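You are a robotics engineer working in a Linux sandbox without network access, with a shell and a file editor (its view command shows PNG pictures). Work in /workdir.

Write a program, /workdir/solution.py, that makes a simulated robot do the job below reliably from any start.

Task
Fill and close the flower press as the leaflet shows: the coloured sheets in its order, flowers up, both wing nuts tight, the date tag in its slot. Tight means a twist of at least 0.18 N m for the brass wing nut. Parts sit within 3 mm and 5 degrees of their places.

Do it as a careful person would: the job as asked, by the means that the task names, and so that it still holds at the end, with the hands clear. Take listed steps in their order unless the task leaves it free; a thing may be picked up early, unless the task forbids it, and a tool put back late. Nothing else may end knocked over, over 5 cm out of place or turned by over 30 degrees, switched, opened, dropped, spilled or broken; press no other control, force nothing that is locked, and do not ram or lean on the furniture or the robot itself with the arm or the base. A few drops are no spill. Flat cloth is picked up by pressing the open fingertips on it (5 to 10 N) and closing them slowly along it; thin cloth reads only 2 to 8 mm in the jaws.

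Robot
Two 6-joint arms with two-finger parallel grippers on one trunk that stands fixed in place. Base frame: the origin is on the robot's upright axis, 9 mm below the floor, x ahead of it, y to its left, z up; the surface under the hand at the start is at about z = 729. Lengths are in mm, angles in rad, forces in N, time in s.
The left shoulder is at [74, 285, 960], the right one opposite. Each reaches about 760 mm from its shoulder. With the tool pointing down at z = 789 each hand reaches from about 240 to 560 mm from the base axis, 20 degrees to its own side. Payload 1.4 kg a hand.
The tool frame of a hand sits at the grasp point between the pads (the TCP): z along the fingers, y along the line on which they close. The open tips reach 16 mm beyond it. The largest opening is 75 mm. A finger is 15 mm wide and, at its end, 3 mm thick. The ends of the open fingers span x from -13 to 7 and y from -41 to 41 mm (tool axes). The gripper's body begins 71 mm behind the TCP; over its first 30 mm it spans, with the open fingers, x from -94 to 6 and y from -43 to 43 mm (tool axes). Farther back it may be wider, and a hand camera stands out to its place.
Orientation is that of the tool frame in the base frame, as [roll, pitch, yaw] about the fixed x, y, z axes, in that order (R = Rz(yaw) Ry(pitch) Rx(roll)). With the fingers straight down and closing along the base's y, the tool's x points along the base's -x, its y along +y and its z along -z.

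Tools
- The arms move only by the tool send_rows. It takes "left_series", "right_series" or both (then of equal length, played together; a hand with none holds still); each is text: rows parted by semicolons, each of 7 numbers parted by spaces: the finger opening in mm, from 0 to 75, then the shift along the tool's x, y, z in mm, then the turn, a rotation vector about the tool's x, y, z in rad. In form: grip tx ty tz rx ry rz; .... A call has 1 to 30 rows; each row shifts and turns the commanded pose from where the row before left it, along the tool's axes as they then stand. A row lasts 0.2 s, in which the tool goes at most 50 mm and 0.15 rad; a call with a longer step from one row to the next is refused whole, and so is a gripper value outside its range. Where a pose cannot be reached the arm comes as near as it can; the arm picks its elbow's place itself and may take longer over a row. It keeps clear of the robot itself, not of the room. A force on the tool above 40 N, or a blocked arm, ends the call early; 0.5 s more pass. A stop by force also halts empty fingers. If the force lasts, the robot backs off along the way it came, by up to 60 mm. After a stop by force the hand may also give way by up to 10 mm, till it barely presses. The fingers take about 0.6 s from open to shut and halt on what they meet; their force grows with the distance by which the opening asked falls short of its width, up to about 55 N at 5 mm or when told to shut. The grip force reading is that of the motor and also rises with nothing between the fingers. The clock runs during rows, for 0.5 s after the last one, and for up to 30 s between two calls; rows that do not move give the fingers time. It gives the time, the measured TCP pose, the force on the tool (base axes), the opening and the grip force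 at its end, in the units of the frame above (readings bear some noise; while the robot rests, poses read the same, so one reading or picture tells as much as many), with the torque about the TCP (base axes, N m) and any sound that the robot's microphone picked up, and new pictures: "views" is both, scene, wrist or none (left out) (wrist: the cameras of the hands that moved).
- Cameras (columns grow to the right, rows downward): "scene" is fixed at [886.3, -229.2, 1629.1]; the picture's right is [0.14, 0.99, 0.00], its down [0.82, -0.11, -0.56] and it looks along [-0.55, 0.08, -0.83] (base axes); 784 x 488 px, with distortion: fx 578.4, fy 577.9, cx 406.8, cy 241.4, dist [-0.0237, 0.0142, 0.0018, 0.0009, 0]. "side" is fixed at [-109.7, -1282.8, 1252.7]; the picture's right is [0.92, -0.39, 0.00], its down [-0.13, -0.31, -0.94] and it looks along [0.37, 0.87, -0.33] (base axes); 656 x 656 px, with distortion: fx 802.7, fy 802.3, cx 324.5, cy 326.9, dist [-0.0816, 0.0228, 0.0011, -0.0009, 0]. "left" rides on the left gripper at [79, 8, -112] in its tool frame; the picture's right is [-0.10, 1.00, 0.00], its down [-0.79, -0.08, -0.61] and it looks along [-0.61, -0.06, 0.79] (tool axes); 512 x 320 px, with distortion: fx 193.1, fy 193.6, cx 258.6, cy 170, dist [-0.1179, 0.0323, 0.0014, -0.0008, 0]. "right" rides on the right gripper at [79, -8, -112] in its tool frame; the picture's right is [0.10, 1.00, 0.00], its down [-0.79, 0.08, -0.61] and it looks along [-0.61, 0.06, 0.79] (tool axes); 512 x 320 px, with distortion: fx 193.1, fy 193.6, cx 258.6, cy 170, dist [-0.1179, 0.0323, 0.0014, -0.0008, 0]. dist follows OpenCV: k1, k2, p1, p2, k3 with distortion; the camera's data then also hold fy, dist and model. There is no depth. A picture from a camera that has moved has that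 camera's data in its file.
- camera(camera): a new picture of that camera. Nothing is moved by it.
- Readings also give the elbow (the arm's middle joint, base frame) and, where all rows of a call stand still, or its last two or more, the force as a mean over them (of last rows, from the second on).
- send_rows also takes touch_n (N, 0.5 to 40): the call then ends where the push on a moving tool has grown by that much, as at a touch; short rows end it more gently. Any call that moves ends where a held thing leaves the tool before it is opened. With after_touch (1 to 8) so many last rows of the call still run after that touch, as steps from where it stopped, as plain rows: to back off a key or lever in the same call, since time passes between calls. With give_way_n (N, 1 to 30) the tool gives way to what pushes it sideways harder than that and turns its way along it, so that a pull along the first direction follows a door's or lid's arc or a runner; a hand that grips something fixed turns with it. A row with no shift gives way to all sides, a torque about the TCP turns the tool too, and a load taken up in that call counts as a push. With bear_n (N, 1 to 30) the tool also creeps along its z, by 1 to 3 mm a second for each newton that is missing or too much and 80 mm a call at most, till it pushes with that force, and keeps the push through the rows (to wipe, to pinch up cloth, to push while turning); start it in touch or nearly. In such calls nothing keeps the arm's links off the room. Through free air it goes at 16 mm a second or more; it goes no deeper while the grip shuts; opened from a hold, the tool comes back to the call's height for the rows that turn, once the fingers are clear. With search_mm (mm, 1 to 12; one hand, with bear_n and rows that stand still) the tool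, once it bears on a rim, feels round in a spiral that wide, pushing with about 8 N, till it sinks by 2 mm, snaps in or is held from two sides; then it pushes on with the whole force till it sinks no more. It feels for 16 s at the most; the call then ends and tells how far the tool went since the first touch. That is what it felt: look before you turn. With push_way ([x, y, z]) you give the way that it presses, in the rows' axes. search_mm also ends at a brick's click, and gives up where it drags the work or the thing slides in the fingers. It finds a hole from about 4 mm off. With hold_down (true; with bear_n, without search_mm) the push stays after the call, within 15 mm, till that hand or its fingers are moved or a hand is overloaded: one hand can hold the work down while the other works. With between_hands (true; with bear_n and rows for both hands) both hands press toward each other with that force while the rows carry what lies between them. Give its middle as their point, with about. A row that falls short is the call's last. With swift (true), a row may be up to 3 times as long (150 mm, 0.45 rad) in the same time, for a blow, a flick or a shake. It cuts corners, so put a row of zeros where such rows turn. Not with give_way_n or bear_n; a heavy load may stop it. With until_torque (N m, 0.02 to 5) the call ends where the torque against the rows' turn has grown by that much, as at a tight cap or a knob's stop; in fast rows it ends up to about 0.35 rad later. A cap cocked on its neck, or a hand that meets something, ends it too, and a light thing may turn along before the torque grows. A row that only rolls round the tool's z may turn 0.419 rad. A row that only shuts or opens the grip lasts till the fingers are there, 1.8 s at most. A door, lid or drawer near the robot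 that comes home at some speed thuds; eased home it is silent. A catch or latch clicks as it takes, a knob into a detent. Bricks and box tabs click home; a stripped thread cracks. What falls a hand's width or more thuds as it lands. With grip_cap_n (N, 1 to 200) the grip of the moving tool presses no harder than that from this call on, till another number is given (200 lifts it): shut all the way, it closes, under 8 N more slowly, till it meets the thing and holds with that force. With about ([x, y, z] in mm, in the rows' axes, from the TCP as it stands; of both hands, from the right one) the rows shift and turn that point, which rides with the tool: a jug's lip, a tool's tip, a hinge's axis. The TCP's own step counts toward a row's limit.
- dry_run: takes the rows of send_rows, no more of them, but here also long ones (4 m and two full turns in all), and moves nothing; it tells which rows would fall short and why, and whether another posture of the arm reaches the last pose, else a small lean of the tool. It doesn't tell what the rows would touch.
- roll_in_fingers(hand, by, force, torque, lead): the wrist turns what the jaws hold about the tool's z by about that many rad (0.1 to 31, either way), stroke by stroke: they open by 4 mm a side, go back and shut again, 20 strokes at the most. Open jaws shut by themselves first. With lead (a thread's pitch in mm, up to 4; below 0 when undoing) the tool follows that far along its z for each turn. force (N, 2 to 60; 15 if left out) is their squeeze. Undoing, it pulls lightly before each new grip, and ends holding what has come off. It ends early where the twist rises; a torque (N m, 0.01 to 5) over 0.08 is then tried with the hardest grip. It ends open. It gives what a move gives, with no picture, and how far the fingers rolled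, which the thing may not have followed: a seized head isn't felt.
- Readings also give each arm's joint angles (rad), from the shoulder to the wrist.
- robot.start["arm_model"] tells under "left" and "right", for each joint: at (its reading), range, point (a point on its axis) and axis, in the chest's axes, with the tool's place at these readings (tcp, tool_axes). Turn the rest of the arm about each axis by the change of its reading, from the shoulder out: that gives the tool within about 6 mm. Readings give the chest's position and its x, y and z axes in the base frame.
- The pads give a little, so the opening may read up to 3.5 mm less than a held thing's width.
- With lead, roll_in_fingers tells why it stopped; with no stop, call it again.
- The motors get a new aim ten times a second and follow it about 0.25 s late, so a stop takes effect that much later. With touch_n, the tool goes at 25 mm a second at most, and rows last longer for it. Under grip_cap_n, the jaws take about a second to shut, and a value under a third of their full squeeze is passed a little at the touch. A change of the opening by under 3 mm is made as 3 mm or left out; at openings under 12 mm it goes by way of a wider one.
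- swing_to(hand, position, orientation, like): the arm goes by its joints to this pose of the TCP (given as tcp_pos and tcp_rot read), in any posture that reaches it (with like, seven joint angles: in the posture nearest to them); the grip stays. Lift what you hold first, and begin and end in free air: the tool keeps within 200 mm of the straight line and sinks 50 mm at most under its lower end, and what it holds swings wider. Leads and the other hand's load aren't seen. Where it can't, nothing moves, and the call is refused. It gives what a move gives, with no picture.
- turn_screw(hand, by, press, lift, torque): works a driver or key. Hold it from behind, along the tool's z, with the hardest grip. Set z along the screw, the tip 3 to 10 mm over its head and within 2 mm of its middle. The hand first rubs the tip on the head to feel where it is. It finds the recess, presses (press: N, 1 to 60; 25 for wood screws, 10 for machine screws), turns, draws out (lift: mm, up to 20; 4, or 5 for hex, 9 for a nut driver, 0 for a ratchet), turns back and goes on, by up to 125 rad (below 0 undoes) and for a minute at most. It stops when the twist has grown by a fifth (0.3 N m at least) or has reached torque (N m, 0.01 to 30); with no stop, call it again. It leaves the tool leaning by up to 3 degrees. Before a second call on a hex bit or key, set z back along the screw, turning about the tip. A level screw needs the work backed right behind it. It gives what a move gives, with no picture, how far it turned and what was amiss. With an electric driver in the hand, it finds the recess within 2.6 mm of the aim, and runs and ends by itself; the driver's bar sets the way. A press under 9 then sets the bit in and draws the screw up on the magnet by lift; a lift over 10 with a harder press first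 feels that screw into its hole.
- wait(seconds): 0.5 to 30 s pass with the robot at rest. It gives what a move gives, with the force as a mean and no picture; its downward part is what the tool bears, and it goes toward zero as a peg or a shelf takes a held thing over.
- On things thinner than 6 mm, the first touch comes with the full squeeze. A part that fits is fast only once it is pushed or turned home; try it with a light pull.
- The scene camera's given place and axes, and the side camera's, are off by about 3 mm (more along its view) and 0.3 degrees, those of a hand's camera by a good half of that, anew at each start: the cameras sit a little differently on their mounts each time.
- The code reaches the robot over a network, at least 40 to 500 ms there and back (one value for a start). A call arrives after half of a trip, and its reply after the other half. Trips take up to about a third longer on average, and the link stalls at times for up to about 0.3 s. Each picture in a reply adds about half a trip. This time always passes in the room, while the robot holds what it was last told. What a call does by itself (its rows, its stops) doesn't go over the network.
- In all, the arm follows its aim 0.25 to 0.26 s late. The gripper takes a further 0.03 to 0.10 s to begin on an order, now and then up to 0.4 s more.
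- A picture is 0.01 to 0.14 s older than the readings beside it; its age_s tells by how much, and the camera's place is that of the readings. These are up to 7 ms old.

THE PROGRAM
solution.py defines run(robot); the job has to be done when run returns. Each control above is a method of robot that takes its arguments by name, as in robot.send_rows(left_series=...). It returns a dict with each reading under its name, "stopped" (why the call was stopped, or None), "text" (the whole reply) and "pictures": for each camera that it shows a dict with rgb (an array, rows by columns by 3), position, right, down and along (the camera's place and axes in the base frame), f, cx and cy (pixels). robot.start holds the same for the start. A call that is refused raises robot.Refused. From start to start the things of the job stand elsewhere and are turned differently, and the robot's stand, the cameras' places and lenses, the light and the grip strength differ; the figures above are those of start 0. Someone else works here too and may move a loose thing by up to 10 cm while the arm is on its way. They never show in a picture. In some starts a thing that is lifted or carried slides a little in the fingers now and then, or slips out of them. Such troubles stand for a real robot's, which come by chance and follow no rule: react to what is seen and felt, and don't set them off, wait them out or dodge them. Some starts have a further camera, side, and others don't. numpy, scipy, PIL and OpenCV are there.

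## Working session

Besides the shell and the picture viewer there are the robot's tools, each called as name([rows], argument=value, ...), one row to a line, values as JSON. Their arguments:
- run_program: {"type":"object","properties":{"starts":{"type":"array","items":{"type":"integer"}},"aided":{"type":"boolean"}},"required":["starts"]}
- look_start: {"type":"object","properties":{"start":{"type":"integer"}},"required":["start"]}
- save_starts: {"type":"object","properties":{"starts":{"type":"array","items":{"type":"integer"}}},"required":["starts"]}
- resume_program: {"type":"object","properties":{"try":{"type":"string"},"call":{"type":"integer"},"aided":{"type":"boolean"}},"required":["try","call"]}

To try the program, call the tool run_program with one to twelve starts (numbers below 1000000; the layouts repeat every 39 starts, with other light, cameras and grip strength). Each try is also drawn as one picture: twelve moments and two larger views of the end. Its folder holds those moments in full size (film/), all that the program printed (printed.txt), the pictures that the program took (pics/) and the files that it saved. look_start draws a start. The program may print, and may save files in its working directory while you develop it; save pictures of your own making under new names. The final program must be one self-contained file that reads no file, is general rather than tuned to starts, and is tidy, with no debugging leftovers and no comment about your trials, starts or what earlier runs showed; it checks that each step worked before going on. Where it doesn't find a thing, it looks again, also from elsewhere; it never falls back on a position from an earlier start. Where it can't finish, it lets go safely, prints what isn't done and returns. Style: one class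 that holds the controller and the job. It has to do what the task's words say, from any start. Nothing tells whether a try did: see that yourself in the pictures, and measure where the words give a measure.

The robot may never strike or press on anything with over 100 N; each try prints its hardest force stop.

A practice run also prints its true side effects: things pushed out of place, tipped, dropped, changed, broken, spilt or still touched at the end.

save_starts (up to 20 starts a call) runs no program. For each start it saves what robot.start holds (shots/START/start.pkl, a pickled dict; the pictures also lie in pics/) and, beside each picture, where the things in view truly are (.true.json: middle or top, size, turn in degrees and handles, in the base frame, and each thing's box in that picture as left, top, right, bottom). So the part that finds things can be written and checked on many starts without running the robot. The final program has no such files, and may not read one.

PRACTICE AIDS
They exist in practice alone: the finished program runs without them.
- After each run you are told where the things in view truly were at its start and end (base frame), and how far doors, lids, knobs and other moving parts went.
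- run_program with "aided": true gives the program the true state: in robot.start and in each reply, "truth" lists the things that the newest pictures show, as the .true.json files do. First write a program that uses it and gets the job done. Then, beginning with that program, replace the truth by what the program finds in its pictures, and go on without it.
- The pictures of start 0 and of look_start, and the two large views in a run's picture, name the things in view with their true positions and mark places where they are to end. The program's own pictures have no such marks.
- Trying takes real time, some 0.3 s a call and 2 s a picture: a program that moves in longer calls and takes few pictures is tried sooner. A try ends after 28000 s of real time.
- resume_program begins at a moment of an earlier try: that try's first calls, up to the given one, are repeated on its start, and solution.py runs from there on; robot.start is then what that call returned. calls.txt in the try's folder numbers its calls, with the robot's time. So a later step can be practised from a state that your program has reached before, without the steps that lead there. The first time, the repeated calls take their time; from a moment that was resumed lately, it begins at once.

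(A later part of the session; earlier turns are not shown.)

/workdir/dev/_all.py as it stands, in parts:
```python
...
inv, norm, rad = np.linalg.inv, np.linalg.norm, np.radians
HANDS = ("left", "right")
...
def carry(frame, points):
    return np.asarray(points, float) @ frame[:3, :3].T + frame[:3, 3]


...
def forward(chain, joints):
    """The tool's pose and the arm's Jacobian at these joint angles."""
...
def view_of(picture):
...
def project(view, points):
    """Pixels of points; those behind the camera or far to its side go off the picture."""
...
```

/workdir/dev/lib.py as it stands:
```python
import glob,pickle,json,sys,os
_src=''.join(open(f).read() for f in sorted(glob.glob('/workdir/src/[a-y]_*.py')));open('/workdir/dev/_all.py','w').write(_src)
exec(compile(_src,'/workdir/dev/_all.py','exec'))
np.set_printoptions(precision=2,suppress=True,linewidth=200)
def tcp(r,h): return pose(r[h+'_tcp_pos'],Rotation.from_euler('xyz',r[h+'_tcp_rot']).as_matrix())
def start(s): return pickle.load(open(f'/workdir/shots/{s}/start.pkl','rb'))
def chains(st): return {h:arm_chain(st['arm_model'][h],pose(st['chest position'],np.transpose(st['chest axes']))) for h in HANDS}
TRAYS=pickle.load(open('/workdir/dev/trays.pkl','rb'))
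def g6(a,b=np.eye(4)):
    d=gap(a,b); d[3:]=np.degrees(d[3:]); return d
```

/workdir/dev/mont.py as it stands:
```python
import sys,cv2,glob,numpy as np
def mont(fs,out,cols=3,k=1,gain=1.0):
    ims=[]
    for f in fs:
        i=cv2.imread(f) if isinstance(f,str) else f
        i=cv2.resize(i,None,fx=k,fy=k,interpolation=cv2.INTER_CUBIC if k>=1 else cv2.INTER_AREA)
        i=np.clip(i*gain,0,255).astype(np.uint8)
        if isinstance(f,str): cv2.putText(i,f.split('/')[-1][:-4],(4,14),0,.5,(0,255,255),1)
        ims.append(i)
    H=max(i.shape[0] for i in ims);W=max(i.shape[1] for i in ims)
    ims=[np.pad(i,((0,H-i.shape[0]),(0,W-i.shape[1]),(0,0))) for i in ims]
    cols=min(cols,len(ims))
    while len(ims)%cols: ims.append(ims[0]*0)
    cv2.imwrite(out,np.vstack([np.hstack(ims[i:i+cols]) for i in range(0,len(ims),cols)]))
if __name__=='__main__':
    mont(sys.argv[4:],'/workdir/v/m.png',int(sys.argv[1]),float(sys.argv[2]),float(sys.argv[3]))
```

View /workdir/v/m.png

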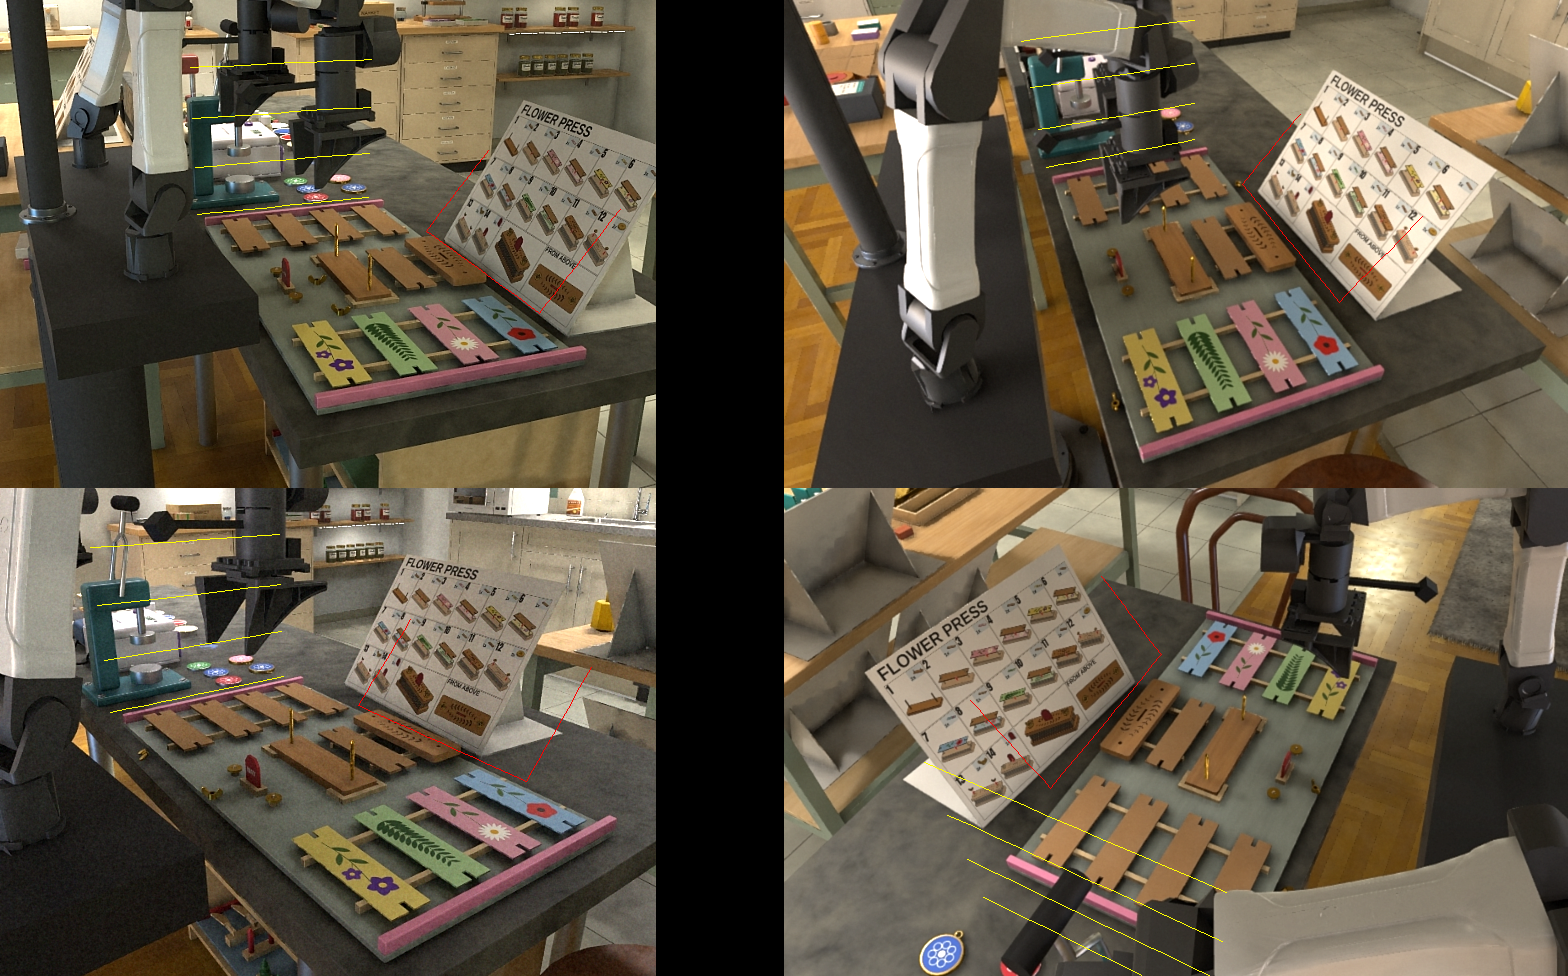

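```bash
cd /workdir/dev && cat > t1.py <<'E'
from lib import *
from mont import mont
for s in range(40):
    for h in HANDS:
        T=tcp(start(s),h);p=carry(inv(TRAYS[s]),T[:3,3])
        if abs(p[1])>290 or T[2,2]>-.99 or p[0]>60: print(s,h,p.round(),T[:3,3].round(),T[:3,2],start(s)[h+'_joint angles'])
mont([f'../shots/{s}/pics/000_{c}.png' for s,c in((21,'scene'),(21,'left'),(36,'scene'),(36,'left'))],'../v/m.png',2,.9,1.5)
E
python3 t1.py
```

```text
1 right [-237. -442.  248.] [ 272. -440.  968.] [-0.01 -0.01 -1.  ] [-0.494, 0.084, 0.0, 1.787, 1.279, 1.58, -0.487]
13 right [-275. -418.  276.] [ 268. -455. 1006.] [-0.   -0.01 -1.  ] [-0.55, 0.094, 0.0, 1.625, 1.419, 1.578, -0.541]
19 right [-254. -362.  296.] [ 228. -495. 1019.] [-0.   -0.01 -1.  ] [-0.742, 0.066, 0.0, 1.602, 1.468, 1.574, -0.731]
21 left [-257.  529.  218.] [287. 417. 944.] [-0.01  0.   -1.  ] [-0.405, 0.106, 0.0, 1.859, 1.187, 1.578, -0.394]
23 left [-173.  666.  215.] [319. 525. 938.] [ 0.01 -0.   -1.  ] [-0.642, 0.407, 0.0, 1.496, 1.23, 1.56, -0.637]
25 left [-260.  559.  217.] [296. 403. 948.] [-0.    0.01 -1.  ] [-0.349, 0.108, 0.0, 1.84, 1.194, 1.583, -0.339]
27 right [ -81. -503.  218.] [ 353. -485.  950.] [ 0.   -0.01 -1.  ] [-0.499, 0.433, 0.0, 1.412, 1.288, 1.58, -0.489]
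28 left [-190.  555.  288.] [ 303.  392. 1017.] [ 0.    0.01 -1.  ] [-0.305, 0.117, 0.0, 1.557, 1.464, 1.578, -0.316]
29 right [-243. -406.  244.] [ 265. -457.  974.] [-0.01 -0.01 -1.  ] [-0.557, 0.087, 0.0, 1.758, 1.299, 1.58, -0.546]
36 left [-252.  541.  215.] [291. 409. 951.] [-0.01  0.01 -1.  ] [-0.375, 0.106, 0.0, 1.829, 1.213, 1.58, -0.363]
39 left [-131.  679.  219.] [330. 514. 945.] [ 0.01  0.   -1.  ] [-0.604, 0.412, 0.0, 1.463, 1.255, 1.564, -0.595]
```

View /workdir/v/m.png

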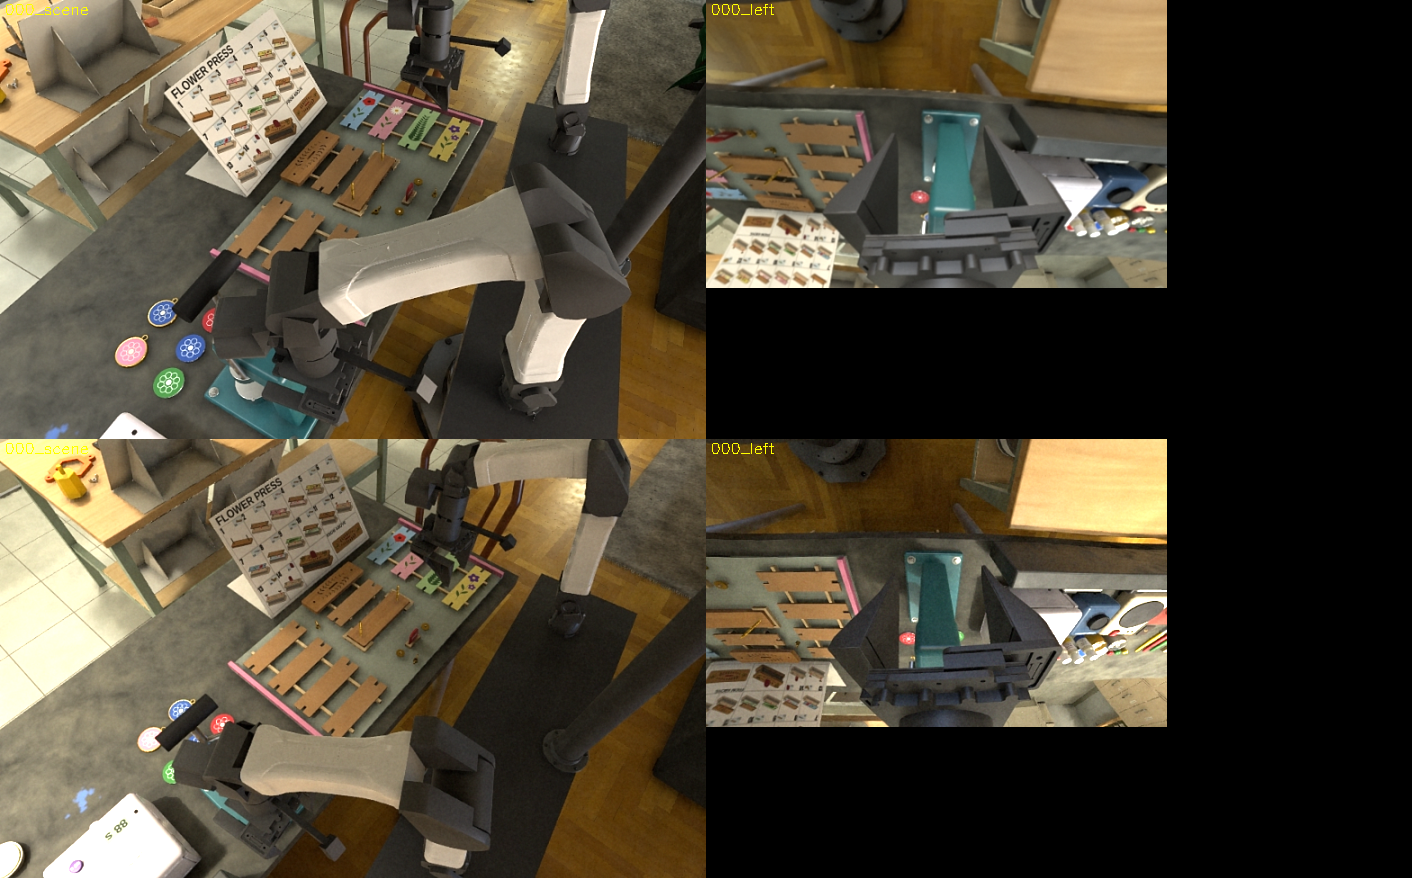

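```bash
cd /workdir/dev && cat > t1.py <<'E'
from lib import *
from mont import mont
ims=[]
def line(im,v,a,b,c=(0,255,255)):
    cv2.polylines(im,[project(v,np.linspace(a,b,12)).astype(np.int32)],False,c)
for s in (0,3,7,12,23,28,16,17,19,24,30,35,39):
    st=start(s)
    if 'side' not in st['pictures']: continue
    v=view_of(st['pictures']['side']);v.pose=inv(TRAYS[s])@v.pose;im=np.clip(v.rgb[...,::-1]*1.5,0,255).astype(np.uint8).copy()
    for z in(0,200,400): line(im,v,(-190,520,z),(0,520,z))
    for x in(-190,0): line(im,v,(x,520,0),(x,520,400))
    p=project(v,(-95,520,230))
    if 60<p[0]<600 and 100<p[1]<560: ims.append(cv2.getRectSubPix(im,(280,340),tuple(p)))
mont(ims[:5],'../v/m.png',5)
c=chains(start(0))['left'];print(c.limits.T,c.axes[0])
for q in((0,.05,1.6,1.5,1.57,0),(0,.05,.95,1.5,1.57,0)): print(forward(c,np.array(q))[0][:3,2:].T)
E
python3 t1.py
```

```text
[[-2.58 -1.54  0.03 -1.54  0.03 -2.06]
 [ 3.02  2.06  3.05  1.54  3.11  2.06]] [ 0.  0. -1.]
[[  -0.01   -0.     -1.  ]
 [ 296.16  299.77 1024.06]]
[[   0.6    -0.     -0.8 ]
 [ 375.51  299.75 1187.58]]
```

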